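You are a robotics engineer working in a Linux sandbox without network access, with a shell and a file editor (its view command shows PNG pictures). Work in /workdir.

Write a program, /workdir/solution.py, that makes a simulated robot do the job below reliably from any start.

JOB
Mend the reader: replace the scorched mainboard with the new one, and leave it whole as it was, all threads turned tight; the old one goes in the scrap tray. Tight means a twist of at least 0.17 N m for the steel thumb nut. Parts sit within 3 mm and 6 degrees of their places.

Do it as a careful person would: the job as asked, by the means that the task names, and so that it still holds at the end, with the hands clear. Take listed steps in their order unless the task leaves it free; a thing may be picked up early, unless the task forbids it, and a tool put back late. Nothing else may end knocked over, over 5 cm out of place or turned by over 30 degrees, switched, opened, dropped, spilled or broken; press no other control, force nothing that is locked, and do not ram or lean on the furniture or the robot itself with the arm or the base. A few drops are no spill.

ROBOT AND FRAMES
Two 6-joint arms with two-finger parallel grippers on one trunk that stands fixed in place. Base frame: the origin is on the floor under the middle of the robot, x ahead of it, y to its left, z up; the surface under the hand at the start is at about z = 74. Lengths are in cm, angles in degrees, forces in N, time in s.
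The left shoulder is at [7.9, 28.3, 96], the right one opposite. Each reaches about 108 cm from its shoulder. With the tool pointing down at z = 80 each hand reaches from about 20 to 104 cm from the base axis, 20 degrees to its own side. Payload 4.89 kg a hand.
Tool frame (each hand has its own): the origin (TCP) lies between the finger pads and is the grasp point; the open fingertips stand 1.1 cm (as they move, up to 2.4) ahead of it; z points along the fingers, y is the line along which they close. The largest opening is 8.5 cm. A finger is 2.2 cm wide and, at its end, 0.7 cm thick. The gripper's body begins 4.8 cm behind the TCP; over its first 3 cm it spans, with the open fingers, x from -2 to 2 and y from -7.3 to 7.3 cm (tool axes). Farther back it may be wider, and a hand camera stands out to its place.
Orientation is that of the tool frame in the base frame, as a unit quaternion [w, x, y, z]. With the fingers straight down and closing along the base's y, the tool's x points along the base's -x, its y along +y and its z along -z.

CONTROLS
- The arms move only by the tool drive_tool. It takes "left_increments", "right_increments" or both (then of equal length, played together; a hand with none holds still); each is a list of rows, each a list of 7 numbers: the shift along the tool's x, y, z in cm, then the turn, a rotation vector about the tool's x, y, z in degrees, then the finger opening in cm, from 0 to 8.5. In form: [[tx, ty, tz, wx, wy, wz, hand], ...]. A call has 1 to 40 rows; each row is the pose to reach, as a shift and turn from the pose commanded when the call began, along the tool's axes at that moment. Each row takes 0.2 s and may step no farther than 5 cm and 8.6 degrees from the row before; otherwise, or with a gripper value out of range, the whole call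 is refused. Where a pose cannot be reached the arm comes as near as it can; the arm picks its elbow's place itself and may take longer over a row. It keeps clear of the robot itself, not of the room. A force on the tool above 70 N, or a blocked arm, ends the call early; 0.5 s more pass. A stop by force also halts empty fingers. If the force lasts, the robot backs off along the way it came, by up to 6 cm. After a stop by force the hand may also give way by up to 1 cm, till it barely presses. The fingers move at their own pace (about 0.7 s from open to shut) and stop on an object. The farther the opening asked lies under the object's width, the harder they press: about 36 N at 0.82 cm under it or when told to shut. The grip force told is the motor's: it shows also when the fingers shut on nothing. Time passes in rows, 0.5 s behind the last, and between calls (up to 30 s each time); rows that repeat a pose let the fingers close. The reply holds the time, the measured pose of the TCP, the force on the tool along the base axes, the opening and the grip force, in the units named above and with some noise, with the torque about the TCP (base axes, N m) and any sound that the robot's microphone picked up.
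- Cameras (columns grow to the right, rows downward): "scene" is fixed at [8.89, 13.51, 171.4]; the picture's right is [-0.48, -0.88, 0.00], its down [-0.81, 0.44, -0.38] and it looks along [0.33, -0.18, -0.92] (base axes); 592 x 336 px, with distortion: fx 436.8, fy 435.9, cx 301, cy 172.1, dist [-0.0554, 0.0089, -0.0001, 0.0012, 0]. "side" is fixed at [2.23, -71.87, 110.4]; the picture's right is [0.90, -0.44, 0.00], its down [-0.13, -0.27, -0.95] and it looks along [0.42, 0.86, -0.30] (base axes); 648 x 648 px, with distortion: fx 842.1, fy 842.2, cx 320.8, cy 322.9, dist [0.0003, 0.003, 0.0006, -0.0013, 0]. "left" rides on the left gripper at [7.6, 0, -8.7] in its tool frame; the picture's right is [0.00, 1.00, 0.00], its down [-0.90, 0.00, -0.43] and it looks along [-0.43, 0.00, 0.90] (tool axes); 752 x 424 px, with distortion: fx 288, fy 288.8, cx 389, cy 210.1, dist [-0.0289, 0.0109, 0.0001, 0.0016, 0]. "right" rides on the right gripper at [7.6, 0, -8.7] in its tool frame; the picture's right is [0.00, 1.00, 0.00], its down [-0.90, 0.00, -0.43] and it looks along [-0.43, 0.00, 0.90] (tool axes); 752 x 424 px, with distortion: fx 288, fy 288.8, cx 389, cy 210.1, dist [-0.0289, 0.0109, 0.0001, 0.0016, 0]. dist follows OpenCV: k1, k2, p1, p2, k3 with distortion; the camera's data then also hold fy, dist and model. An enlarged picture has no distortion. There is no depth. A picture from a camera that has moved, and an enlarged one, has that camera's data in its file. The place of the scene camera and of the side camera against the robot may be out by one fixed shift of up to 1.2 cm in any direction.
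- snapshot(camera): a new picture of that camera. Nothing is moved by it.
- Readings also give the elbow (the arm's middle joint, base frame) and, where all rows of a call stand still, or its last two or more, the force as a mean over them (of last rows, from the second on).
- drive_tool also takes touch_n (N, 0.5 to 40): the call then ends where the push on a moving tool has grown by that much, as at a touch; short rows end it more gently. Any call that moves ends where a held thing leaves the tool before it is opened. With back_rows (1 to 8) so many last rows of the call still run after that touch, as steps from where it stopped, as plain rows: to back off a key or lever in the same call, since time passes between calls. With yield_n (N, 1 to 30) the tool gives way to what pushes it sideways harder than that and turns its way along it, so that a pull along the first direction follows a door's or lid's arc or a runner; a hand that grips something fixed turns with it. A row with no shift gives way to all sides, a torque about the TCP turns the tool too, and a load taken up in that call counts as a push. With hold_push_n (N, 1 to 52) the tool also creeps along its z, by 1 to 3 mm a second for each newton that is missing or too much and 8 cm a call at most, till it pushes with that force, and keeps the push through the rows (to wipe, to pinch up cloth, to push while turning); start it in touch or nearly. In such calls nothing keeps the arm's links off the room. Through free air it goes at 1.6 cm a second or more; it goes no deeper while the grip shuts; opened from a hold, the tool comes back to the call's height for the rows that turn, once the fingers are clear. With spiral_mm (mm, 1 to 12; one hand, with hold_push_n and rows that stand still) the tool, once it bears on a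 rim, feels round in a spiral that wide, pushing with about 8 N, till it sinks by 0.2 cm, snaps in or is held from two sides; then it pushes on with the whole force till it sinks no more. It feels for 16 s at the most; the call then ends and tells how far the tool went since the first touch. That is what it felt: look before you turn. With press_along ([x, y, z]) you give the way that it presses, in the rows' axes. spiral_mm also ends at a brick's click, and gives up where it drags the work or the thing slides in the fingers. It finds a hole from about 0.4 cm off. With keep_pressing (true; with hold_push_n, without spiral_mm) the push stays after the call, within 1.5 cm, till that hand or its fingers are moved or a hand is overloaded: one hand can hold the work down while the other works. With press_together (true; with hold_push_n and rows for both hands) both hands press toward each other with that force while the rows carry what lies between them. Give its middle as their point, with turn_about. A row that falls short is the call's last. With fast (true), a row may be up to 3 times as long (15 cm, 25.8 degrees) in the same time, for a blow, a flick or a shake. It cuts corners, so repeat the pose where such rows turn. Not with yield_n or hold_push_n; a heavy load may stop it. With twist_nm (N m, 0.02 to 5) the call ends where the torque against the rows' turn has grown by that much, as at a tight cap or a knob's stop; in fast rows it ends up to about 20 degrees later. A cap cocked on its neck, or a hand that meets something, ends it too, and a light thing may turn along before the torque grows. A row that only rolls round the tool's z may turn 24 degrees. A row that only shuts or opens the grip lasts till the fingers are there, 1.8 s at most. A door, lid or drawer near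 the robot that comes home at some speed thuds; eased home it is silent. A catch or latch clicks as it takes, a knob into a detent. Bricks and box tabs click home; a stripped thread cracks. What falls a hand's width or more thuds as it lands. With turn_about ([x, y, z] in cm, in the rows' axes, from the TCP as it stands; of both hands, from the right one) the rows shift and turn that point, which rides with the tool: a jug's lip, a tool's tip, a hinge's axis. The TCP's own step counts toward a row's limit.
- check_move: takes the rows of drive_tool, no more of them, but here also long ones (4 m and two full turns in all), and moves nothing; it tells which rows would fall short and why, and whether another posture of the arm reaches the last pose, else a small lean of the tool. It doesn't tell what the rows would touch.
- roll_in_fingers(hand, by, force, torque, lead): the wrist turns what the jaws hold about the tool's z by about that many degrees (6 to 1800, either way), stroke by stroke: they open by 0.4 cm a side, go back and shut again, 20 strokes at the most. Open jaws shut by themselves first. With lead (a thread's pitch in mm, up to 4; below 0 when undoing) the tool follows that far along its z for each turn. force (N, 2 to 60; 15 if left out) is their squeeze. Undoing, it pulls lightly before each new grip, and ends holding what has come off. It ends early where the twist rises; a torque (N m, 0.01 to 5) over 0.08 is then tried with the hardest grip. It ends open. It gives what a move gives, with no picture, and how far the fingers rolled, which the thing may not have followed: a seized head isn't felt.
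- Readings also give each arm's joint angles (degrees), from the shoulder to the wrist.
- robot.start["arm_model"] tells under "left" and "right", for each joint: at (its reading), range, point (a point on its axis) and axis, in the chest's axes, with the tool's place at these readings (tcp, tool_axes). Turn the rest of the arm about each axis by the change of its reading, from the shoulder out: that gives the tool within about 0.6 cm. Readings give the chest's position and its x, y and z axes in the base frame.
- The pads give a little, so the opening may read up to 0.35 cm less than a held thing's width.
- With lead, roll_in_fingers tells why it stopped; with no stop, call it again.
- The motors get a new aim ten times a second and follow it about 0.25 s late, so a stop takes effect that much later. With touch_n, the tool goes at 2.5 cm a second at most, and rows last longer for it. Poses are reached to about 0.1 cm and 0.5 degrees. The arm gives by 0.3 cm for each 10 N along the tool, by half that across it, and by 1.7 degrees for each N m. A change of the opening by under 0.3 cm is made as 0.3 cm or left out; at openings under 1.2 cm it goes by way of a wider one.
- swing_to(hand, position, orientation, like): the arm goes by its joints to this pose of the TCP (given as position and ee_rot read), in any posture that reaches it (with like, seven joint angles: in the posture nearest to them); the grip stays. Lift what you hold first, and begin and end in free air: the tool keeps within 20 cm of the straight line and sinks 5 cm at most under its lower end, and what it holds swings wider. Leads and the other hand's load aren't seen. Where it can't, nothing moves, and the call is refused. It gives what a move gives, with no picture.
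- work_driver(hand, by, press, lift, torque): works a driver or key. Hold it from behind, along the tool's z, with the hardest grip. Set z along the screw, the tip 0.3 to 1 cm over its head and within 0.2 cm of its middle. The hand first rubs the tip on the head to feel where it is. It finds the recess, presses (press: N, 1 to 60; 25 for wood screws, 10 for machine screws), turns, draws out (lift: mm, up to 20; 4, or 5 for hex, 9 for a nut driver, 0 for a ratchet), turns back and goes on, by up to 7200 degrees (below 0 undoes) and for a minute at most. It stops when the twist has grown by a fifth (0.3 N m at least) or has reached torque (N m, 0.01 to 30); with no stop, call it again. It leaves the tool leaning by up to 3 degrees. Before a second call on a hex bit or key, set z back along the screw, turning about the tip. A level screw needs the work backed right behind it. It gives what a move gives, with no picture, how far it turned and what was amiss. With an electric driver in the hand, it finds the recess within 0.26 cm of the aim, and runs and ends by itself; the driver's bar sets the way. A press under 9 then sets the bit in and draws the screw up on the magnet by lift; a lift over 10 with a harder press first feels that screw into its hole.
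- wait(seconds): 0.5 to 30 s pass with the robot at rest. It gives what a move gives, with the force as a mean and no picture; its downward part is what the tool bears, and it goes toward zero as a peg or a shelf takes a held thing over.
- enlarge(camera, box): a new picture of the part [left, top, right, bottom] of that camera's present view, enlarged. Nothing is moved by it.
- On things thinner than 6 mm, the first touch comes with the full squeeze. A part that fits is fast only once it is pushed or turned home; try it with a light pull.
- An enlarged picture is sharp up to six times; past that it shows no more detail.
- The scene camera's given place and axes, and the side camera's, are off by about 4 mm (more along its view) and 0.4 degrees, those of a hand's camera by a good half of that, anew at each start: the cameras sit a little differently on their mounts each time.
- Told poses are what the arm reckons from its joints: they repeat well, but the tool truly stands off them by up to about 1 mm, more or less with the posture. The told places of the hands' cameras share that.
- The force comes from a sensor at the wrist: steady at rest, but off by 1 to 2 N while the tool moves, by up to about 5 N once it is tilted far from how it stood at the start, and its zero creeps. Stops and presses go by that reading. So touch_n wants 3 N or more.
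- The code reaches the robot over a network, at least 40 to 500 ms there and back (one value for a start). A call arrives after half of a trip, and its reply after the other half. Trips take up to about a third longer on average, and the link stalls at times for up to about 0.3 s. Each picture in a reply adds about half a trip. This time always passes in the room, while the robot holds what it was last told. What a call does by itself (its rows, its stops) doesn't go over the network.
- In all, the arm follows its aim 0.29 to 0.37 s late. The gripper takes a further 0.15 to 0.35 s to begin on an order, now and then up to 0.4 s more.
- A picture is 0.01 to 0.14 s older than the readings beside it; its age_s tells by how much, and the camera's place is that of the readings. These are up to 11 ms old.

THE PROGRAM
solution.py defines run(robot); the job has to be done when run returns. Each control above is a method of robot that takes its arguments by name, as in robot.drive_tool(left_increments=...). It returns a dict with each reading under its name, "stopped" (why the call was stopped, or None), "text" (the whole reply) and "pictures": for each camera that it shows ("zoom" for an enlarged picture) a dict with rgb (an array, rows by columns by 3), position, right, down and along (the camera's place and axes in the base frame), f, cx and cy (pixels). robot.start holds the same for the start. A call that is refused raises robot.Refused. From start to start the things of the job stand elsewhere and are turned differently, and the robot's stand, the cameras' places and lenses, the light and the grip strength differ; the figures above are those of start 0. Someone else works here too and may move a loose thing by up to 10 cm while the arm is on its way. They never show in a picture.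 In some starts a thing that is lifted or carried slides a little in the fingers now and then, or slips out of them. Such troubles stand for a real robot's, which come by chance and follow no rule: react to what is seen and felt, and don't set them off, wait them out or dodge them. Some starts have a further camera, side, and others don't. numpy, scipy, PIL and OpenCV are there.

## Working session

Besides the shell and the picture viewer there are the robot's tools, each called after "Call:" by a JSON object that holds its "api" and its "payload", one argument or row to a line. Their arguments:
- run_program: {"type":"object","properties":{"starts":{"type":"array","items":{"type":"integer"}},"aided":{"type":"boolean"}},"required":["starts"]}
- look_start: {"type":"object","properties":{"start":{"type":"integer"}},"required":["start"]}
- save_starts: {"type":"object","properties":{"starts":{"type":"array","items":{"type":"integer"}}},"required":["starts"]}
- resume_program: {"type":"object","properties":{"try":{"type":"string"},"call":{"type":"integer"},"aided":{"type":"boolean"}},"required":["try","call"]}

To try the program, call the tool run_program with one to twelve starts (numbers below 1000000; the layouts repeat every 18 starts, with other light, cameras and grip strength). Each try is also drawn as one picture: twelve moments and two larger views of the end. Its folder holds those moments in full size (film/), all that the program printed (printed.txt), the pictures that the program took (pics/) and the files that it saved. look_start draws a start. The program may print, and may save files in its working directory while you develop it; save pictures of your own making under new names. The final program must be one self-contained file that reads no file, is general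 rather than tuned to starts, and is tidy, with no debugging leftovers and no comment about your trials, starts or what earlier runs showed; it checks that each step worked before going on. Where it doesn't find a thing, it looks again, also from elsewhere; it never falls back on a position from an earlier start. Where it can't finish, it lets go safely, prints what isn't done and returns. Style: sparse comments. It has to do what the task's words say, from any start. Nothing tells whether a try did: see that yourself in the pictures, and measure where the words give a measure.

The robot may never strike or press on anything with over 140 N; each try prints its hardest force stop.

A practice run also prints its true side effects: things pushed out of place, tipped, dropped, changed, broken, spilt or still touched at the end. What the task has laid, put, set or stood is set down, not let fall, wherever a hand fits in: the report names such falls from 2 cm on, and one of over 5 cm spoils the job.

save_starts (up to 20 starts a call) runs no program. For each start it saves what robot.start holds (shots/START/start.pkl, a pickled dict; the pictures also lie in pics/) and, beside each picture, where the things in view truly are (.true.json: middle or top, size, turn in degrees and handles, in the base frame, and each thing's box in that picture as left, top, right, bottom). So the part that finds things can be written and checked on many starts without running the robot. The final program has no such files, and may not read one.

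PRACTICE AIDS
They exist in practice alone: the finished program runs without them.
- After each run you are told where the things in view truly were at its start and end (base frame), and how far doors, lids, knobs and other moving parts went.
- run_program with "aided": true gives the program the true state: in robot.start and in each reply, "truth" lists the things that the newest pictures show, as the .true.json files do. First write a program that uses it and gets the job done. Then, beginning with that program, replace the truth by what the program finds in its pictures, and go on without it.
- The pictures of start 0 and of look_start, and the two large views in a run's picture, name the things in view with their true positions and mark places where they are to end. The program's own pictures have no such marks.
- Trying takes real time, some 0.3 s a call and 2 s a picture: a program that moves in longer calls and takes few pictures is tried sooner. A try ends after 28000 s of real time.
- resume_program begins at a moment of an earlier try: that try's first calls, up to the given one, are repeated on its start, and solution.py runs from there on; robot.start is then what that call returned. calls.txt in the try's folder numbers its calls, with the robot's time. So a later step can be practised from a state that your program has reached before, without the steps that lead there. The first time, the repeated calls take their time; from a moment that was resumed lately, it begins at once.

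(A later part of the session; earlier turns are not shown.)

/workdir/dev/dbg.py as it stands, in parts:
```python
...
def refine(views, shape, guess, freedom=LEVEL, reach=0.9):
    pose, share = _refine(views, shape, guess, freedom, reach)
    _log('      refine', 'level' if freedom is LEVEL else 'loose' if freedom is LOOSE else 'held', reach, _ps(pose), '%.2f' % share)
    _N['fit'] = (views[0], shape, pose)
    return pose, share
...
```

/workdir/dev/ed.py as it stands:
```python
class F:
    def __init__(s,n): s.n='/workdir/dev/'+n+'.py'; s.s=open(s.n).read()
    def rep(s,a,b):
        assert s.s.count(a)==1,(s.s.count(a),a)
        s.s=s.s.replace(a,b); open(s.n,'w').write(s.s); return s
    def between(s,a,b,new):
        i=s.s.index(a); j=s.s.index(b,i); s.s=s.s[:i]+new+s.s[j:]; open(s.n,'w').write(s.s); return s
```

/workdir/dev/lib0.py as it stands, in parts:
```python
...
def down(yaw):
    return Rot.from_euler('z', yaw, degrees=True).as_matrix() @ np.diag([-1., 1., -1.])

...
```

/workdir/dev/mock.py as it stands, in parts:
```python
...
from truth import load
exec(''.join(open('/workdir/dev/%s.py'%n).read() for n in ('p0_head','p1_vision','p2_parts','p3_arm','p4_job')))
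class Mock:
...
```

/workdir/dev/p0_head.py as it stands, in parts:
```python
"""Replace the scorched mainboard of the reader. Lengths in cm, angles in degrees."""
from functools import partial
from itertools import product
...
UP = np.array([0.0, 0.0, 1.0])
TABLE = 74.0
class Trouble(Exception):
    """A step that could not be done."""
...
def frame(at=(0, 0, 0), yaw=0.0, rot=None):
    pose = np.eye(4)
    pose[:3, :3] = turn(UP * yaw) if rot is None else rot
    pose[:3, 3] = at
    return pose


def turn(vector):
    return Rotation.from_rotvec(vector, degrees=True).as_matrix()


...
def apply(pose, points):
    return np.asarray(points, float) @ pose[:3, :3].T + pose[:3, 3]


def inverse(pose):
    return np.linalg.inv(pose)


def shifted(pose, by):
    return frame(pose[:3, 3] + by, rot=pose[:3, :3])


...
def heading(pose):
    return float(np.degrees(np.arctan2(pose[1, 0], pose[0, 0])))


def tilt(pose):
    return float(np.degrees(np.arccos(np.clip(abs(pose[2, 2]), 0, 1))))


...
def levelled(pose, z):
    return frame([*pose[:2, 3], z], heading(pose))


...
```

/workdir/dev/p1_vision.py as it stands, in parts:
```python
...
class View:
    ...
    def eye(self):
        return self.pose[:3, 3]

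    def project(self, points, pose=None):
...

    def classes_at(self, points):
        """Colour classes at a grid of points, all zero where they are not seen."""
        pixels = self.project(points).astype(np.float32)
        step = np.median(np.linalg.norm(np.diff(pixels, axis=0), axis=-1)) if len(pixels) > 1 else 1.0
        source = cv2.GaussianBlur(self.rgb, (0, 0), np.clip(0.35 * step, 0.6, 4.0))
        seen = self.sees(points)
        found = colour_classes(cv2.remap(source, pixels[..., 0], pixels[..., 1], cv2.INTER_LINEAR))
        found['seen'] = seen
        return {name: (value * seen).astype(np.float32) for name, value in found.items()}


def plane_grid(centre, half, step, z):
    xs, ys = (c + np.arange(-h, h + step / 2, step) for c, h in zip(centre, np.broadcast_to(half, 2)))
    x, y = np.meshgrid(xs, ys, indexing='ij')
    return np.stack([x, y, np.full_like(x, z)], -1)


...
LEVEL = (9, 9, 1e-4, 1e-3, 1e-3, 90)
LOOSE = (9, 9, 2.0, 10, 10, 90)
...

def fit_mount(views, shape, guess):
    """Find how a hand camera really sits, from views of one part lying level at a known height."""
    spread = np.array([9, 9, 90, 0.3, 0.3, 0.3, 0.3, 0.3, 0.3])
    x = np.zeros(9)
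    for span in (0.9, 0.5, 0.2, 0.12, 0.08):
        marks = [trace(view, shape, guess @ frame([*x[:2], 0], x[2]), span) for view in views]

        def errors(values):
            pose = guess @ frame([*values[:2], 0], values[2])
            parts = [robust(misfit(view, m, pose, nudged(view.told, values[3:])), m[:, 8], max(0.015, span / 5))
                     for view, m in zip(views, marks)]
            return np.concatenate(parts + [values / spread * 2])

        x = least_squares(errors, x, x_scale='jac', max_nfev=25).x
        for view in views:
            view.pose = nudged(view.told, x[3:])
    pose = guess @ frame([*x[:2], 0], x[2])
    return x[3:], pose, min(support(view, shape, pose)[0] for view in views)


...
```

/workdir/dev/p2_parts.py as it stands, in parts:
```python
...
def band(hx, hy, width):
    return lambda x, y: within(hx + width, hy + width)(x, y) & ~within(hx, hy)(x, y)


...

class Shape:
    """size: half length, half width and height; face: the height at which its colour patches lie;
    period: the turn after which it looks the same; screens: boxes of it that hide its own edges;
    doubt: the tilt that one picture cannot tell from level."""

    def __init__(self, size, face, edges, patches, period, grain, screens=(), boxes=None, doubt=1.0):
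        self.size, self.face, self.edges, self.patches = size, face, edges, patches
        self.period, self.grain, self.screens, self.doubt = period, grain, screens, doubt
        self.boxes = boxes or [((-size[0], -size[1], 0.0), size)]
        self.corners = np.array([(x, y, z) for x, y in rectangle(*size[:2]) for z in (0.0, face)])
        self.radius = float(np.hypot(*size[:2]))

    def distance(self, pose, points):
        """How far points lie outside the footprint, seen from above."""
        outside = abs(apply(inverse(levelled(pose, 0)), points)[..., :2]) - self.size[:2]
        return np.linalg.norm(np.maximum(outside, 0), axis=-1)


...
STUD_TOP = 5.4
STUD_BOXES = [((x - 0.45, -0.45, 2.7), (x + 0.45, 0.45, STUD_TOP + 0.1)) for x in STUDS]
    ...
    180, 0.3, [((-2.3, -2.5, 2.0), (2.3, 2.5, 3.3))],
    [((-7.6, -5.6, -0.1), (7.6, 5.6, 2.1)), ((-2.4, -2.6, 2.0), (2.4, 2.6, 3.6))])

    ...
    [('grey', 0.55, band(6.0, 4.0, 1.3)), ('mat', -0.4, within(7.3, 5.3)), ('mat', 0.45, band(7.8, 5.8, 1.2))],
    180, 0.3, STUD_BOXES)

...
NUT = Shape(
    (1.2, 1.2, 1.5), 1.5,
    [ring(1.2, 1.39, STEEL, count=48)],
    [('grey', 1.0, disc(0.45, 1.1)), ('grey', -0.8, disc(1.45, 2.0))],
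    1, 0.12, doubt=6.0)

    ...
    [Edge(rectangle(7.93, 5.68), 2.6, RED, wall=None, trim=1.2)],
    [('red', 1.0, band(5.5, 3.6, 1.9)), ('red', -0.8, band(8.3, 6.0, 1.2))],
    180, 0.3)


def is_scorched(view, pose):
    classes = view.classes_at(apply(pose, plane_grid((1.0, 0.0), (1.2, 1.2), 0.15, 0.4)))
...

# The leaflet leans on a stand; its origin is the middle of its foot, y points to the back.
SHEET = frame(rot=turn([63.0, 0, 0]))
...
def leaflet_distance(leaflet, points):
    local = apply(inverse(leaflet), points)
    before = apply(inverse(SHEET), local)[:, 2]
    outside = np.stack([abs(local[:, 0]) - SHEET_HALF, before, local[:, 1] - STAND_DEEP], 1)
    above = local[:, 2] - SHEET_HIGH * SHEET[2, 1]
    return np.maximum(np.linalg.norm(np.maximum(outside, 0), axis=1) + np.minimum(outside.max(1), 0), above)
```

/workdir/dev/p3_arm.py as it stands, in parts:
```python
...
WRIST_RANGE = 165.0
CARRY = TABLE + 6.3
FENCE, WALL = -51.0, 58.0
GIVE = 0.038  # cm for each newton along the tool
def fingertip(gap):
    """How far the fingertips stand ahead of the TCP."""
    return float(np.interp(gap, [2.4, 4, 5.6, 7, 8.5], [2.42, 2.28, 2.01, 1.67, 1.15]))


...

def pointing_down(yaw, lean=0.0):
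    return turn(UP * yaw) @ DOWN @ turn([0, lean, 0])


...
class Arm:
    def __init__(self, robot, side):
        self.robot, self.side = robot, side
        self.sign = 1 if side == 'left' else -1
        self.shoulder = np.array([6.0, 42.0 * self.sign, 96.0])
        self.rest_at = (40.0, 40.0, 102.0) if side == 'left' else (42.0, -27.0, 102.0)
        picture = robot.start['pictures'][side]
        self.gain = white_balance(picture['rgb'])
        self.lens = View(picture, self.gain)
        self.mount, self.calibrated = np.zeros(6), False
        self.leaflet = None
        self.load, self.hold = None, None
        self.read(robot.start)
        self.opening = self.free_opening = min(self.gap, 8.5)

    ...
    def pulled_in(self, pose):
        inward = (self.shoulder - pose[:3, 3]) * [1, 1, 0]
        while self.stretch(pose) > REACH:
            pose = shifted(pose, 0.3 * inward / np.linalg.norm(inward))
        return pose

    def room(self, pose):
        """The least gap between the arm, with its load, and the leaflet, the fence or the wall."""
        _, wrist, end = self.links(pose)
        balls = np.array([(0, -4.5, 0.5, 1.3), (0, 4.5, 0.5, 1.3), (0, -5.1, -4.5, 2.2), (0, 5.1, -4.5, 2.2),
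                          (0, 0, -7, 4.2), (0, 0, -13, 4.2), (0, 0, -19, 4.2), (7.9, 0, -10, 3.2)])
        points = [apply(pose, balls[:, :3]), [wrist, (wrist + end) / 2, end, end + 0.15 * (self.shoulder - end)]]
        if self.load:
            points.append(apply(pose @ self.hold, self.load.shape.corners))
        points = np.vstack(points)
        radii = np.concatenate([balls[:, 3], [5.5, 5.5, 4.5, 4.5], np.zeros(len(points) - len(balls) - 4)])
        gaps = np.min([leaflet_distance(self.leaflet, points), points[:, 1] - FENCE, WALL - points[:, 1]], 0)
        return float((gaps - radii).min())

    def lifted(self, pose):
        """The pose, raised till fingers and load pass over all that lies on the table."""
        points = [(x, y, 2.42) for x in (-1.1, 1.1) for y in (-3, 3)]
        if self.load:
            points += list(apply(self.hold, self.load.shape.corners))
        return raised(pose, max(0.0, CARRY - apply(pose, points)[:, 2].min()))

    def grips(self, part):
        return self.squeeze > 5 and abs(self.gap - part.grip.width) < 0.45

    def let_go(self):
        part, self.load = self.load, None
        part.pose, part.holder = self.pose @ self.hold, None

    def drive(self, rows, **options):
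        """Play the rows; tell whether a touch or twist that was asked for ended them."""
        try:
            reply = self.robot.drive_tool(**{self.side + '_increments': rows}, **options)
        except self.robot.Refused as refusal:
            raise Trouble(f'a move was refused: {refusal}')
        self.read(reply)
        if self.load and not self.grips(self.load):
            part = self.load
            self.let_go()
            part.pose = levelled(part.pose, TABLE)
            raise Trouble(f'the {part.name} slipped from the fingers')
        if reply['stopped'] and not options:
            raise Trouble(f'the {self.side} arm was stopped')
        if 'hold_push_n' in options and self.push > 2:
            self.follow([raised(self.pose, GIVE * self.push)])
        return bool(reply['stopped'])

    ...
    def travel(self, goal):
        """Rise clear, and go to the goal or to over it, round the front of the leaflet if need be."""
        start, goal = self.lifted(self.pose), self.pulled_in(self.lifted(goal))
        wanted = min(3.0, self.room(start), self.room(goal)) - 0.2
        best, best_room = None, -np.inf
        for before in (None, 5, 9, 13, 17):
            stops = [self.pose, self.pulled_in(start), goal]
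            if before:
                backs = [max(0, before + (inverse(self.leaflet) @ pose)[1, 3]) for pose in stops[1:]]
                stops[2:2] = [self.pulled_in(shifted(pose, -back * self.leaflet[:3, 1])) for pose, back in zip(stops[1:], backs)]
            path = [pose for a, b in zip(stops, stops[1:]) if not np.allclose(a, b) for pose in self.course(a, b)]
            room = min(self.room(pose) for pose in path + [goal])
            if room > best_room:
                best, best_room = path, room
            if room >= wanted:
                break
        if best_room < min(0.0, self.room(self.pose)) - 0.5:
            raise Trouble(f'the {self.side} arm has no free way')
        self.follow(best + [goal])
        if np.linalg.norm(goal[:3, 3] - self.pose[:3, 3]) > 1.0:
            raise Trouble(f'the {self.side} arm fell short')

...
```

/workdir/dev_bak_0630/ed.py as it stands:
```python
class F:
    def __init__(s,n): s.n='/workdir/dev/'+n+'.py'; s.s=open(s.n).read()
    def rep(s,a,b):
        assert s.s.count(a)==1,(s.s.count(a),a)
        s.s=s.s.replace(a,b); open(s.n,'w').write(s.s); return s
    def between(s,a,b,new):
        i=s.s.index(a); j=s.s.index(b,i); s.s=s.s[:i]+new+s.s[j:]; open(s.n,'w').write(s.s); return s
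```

View /workdir/m.png

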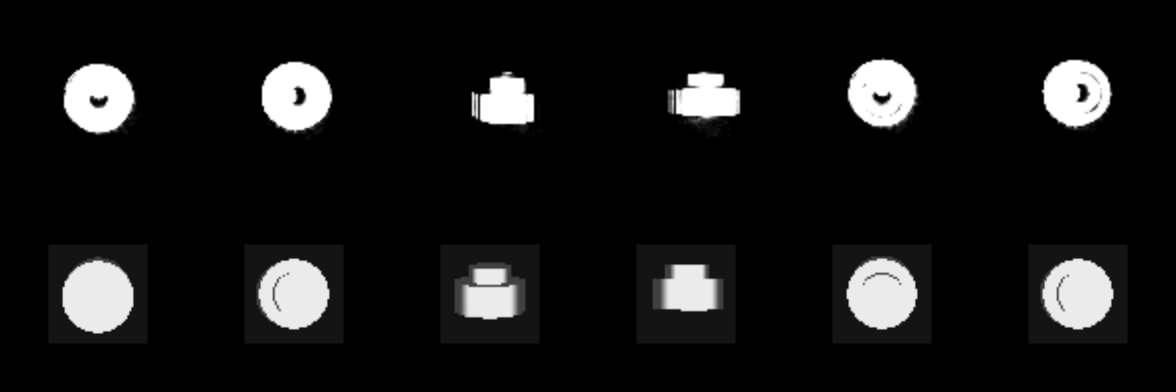

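```bash
cd /workdir/dev && cat > e.py <<'E'
from ed import F
F('p0_head').rep("from functools import partial","from collections import namedtuple\nfrom functools import partial"
).rep("np.clip(abs(pose[2, 2]), 0, 1)","np.clip(pose[2, 2], -1, 1)")

f=F('p1_vision')
f.rep('''    def classes_at(self, points):''','''    def along_ray(self, point, z):
        """The point at height z that is seen in the same place."""
        return self.eye + (point - self.eye) * (z - self.eye[2]) / (point[2] - self.eye[2])

    def classes_at(self, points):''')
f.rep('''def fit_mount(views''','''def lying_pose(view, shape, guess, anyhow):
    """The pose of a flat thing near the guess, or None; with anyhow, steep slants are tried too."""
    for reach in (0.3, 0.9, 1.5):
        level, level_share = refine([view], shape, levelled(guess, guess[2, 3]), LEVEL, reach)
        pose, share = refine([view], shape, level if tilt(guess) < 2 else guess, LOOSE, 0.3 if level_share > 0.5 else reach)
        if max(level_share, share) > 0.6:
            break
    if anyhow and max(level_share, share) < 0.85:
        middle = apply(guess, UP * shape.face)
        for roll, pitch, reach in product((0, 20, -20, 45, -45), (0, 20, -20), (0.9, 1.5)):
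            slanted = frame(rot=turn(UP * heading(guess)) @ turn([roll, pitch, 0])) @ frame(-UP * shape.face)
            height = max(middle[2], TABLE - apply(slanted, shape.corners)[:, 2].min())
            fit = refine([view], shape, shifted(slanted, view.along_ray(middle, height)), LOOSE, reach)
            if fit[1] > share and apply(fit[0], shape.corners)[:, 2].min() > TABLE - 0.6:
                pose, share = fit
    if max(level_share, share) <= 0.6:
        return None
    same = abs(pose[2, 3] - level[2, 3]) < 0.2 and tilt(pose) < 1.5
    if level_share > 0.6 and (same or level_share > share):
        return level
    return levelled(pose, pose[2, 3]) if tilt(pose) < 1.0 else pose


def fit_mount(views''')

f=F('p2_parts')
f.between('class Shape:','        self.boxes = boxes','''def basin(hx, hy, wall, floor, rim):
    walls = [((-hx, hy - wall, 0), (hx, hy, rim)), ((-hx, -hy, 0), (hx, wall - hy, rim)),
             ((hx - wall, -hy, 0), (hx, hy, rim)), ((-hx, -hy, 0), (wall - hx, hy, rim))]
    return walls + [((-hx, -hy, 0), (hx, hy, floor))]


class Shape:
    """size: half length, half width and height; face: the height at which its colour patches lie;
    period: the turn after which it looks the same; screens: boxes of it that hide its own edges."""

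    def __init__(self, size, face, edges=(), patches=(), period=180, grain=0.3, screens=(), boxes=None):
        self.size, self.face, self.edges, self.patches = size, face, edges, patches
        self.period, self.grain, self.screens = period, grain, screens
''')
f.rep("(7.6, 5.6, 2.1)","(7.6, 5.6, 2.0)")
f.rep("    180, 0.3, STUD_BOXES)","    180, 0.3, STUD_BOXES, STUD_BOXES + basin(7.5, 5.5, 0.5, 0.4, 2.0))")
f.rep("1, 0.12, doubt=6.0)","1, 0.12)")
f.rep('''('red', -0.8, band(8.3, 6.0, 1.2))],
    180, 0.3)
''','''('red', -0.8, band(8.3, 6.0, 1.2))],
    180, 0.3, boxes=basin(8.0, 5.75, 0.7, 0.4, 2.6))

REST = Shape((5.0, 1.8, 1.4), 1.4)
''')
f.rep('''# The leaflet leans''','''NUT_MIDDLE = frame(UP)
NUT_BODY = ((1.2, 0.5, 1.5), (0.75, 0.0, 0.5))
NUT_RESTS = {0: 1.0, 44: 1.2, 90: 1.2, 180: 0.5}  # the tilts at which it can lie, and the height of its middle


def nut_sheen(pose, eye, points):
    """For rays to the points, the chance of seeing grey: the steel mirrors the table where it faces down."""
    start = apply(inverse(pose), eye)
    ray = apply(inverse(pose), points) - start
    ray /= np.linalg.norm(ray, axis=-1, keepdims=True)
    chance, nearest = np.full(points.shape[:-1], 0.08), np.inf
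    flat = (ray[..., :2] ** 2).sum(-1) + 1e-9
    closest = -(ray[..., :2] @ start[:2]) / flat
    for radius, low, high in NUT_BODY:
        half = np.sqrt(np.maximum(closest ** 2 - (start[:2] @ start[:2] - radius ** 2) / flat, 0))
        ends = np.sort([(z - start[2]) / (ray[..., 2] + 1e-9) for z in (low, high)], 0)
        depth = np.maximum(closest - half, ends[0])
        hit = (depth < np.minimum(closest + half, ends[1])) & (depth < nearest)
        normal = np.where((depth > ends[0])[..., None], (start + depth[..., None] * ray) * [1, 1, 0] / radius, UP)
        rise = (ray - 2 * (ray * normal).sum(-1, keepdims=True) * normal) @ pose[2, :3]
        chance = np.where(hit, np.interp(rise, [-0.3, 0.3], [0.25, 0.92]), chance)
        nearest = np.where(hit, depth, nearest)
    return chance


def shows_collar(view, pose):
    angles = np.radians(np.arange(0, 360, 10))
    spokes = np.stack([np.cos(angles), np.sin(angles), 0 * angles], 1)[:, None] * np.arange(0.55, 0.95, 0.02)[:, None]
    pixels = view.project(apply(pose, spokes + UP * NUT.face)).astype(np.float32)
    light = cv2.remap(cv2.GaussianBlur(view.rgb.mean(-1), (0, 0), 1.0), pixels[..., 0], pixels[..., 1], cv2.INTER_LINEAR)
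    return np.median(abs(light[:, 6:] + light[:, :-6] - 2 * light[:, 3:-3]).max(1)) > 0.14 * light.mean()


def fallen_nut(view, foot):
    """The pose of a nut that lies anyhow near this point of its support, or None."""
    step, centre = 0.07, foot + UP
    grid = plane_grid(centre[:2], 4.2, step, centre[2])
    window = plane_grid(centre[:2], 24 * step, step, centre[2])
    classes = view.classes_at(grid)
    steel = np.minimum(classes['grey'] + classes['dark'], 1)
    size = int(4.2 / step) | 1
    steel -= cv2.erode(cv2.blur(steel, (size, size)), np.ones((9, 9), np.uint8)) > 0.6
    found = {}
    for fall, height in NUT_RESTS.items():
        for yaw in range(0, 360 if fall % 180 else 1, 12):
            pose = frame(foot + UP * height, rot=turn(UP * yaw) @ turn([0, fall, 0])) @ inverse(NUT_MIDDLE)
            chance = nut_sheen(pose, view.eye, window)
            against = np.log((1 - chance) / 0.92)
            score = cv2.filter2D(steel, -1, np.log(chance / 0.08) - against, borderType=cv2.BORDER_CONSTANT) + against.sum()
            at = np.unravel_index(score.argmax(), score.shape)
            found[fall, yaw] = score[at] * step ** 2, shifted(pose, grid[at] - centre)
    fall, yaw = max(found, key=lambda key: found[key][0])
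    if found[fall, yaw][0] < 2.0:
        return None
    if fall % 180 == 0:
        fall = 180 * shows_collar(view, found[0, 0][1])
    return found[fall, yaw][1]


def standing_nut(view, guess):
    for reach in (0.3, 0.9, 1.5):
        pose, share = refine([view], NUT, guess, LEVEL, reach)
        if share > 0.6:
            return frame(pose[:3, 3], heading(guess))
    return None


# The leaflet leans''')
f.s+='''

# ---------------------------------------------------------------- the bench

class Bench:
    """What is known to lie on the table, and where the table is bare."""

    def __init__(self, things):
        self.things, self.leaflet = things, None
        self.cells = plane_grid((68, 12), (44, 48), 1.0, TABLE)
        self.free = np.zeros(self.cells.shape[:2], bool)
        self.outline = None

    def others(self, part=None):
        return [thing for thing in self.things if thing is not part and thing.pose is not None and not thing.holder]

    def ground(self, points, part, margin=0.0):
        """The height of whatever lies under each point, the part itself left out."""
        height = np.full(points.shape[:-1], TABLE)
        for other in self.others(part):
            local = apply(inverse(levelled(other.pose, 0)), points)[..., :2]
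            for low, high in other.shape.boxes:
                over = ((local + margin > low[:2]) & (local - margin < high[:2])).all(-1)
                height = np.where(over, np.maximum(height, other.pose[2, 3] + high[2]), height)
        return height

    def clear_height(self):
        """The height at which a hand passes over everything; a part gone astray may lie on top of others."""
        tops = [TABLE + 11.0 if thing.astray else thing.pose[2, 3] + thing.shape.size[2] for thing in self.others()]
        return max(tops + [TABLE + STUD_TOP]) + 0.7

    def note_free_table(self, view):
        classes = view.classes_at(self.cells)
        seen = cv2.erode(classes['seen'], np.ones((3, 3), np.uint8)) > 0
        self.free = np.where(seen, classes['mat'] > 0.5, self.free)

    def trace_outline(self):
        solid = cv2.morphologyEx(self.free.astype(np.uint8), cv2.MORPH_OPEN, np.ones((5, 5), np.uint8))
        if not solid.any():
            raise Trouble('the table was not seen')
        self.outline = cv2.convexHull(self.cells[solid > 0][:, :2].astype(np.float32))

    def inland(self, point):
        """How far a point lies inside the table's edge."""
        return cv2.pointPolygonTest(self.outline, (float(point[0]), float(point[1])), True)

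    def elbow_room(self, part, yaw):
        """For each cell of the table, the room round the part if it lay there."""
        edge = cv2.distanceTransform(np.pad(self.free, 1).astype(np.uint8), cv2.DIST_L2, 5)[1:-1, 1:-1]
        inland = np.reshape([self.inland(cell) for cell in self.cells.reshape(-1, 3)], edge.shape)
        room = np.where(edge < 3, 0, np.minimum(edge + 5, inland + 1))
        for other in self.others(part):
            room = np.minimum(room, other.shape.distance(other.pose, self.cells))
            if other.spot is not None:
                room = np.minimum(room, other.shape.distance(other.spot, self.cells))
        around = plane_grid((0, 0), int(part.shape.radius) + 1, 1.0, 0)
        footprint = part.shape.distance(frame(yaw=yaw), around) < 0.5
        return cv2.erode(room.astype(np.float32), footprint.astype(np.uint8))
'''
f.rep("\n\n\n\n# ---------------------------------------------------------------- the bench","\n\n\n# ---------------------------------------------------------------- the bench") if "\n\n\n\n# ---------------------------------------------------------------- the bench" in f.s else open(f.n,'w').write(f.s)

f=F('p3_arm')
f.rep("CARRY = TABLE + 6.3\n","")
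f.rep('''def pointing_down(''','''def hand_points(width, opening):
    """Points of the hand that could meet something as it comes down open and shuts to the width."""
    end, half = fingertip(opening), opening / 2
    fingers = [(gap / 2 + y, fingertip(gap)) for gap in (width, opening) for y in (0, 0.7)] + [(half + 1.4, end - 2)]
    points = [(x, y, z) for y, z in fingers for x in np.linspace(-1.1, 1.1, 4)]
    points += [(x, y, z) for y, z in ((half + 1, end - 3.6), (half + 2.8, end - 3.6), (7.3, end - 5.6)) for x in (-2, 0, 2)]
    points += [(x, y, z) for x, z in ((3.8, -5.9), (-3.8, -5.9), (-4.2, -13), (7.9, -6.8), (10.2, -7.7)) for y in (0, 3)]
    return np.vstack([points, np.multiply(points, [1, -1, 1])])


def pointing_down(''')
f.rep('''    def __init__(self, robot, side):
        self.robot, self.side = robot, side''','''    def __init__(self, robot, side, bench):
        self.robot, self.side, self.bench = robot, side, bench''')
f.rep('''        self.leaflet = None
        self.load, self.hold = None, None''','''        self.load, self.hold = None, None''')
f.rep("leaflet_distance(self.leaflet, points)","leaflet_distance(self.bench.leaflet, points)")
f.rep("CARRY - apply(pose, points)","self.bench.clear_height() - apply(pose, points)")
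f.between("    def grips(self, part):","    def let_go(self):",'''    def grips(self, least, most):
        return self.squeeze > 5 and least - 0.45 < self.gap < most + 0.45

''')
f.rep('''        if self.load and not self.grips(self.load):
            part = self.load
            self.let_go()
            part.pose = levelled(part.pose, TABLE)
''','''        if self.load and self.squeeze < 5:
            part = self.load
            self.let_go()
            part.pose, part.astray = levelled(part.pose, self.bench.ground(part.pose[:3, 3], part)), True
''')
f.rep('''                backs = [max(0, before + (inverse(self.leaflet) @ pose)[1, 3]) for pose in stops[1:]]
                stops[2:2] = [self.pulled_in(shifted(pose, -back * self.leaflet[:3, 1])) for pose, back in zip(stops[1:], backs)]''',
'''                leaflet = self.bench.leaflet
                backs = [max(0, before + (inverse(leaflet) @ pose)[1, 3]) for pose in stops[1:]]
                stops[2:2] = [self.pulled_in(shifted(pose, -back * leaflet[:3, 1])) for pose, back in zip(stops[1:], backs)]''')
E
python e.py && tail -c 300 p2_parts.py | cat -A | tail -3; head -c 120 p3_arm.py | cat -A | head -4; grep -n "the bench" -B3 p2_parts.py
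```

```text
        around = plane_grid((0, 0), int(part.shape.radius) + 1, 1.0, 0)$
        footprint = part.shape.distance(frame(yaw=yaw), around) < 0.5$
        return cv2.erode(room.astype(np.float32), footprint.astype(np.uint8))$
$
$
# ---------------------------------------------------------------- the arms$
$
210-    return np.maximum(np.linalg.norm(np.maximum(outside, 0), axis=1) + np.minimum(outside.max(1), 0), above)
211-
212-
213:# ---------------------------------------------------------------- the bench
```

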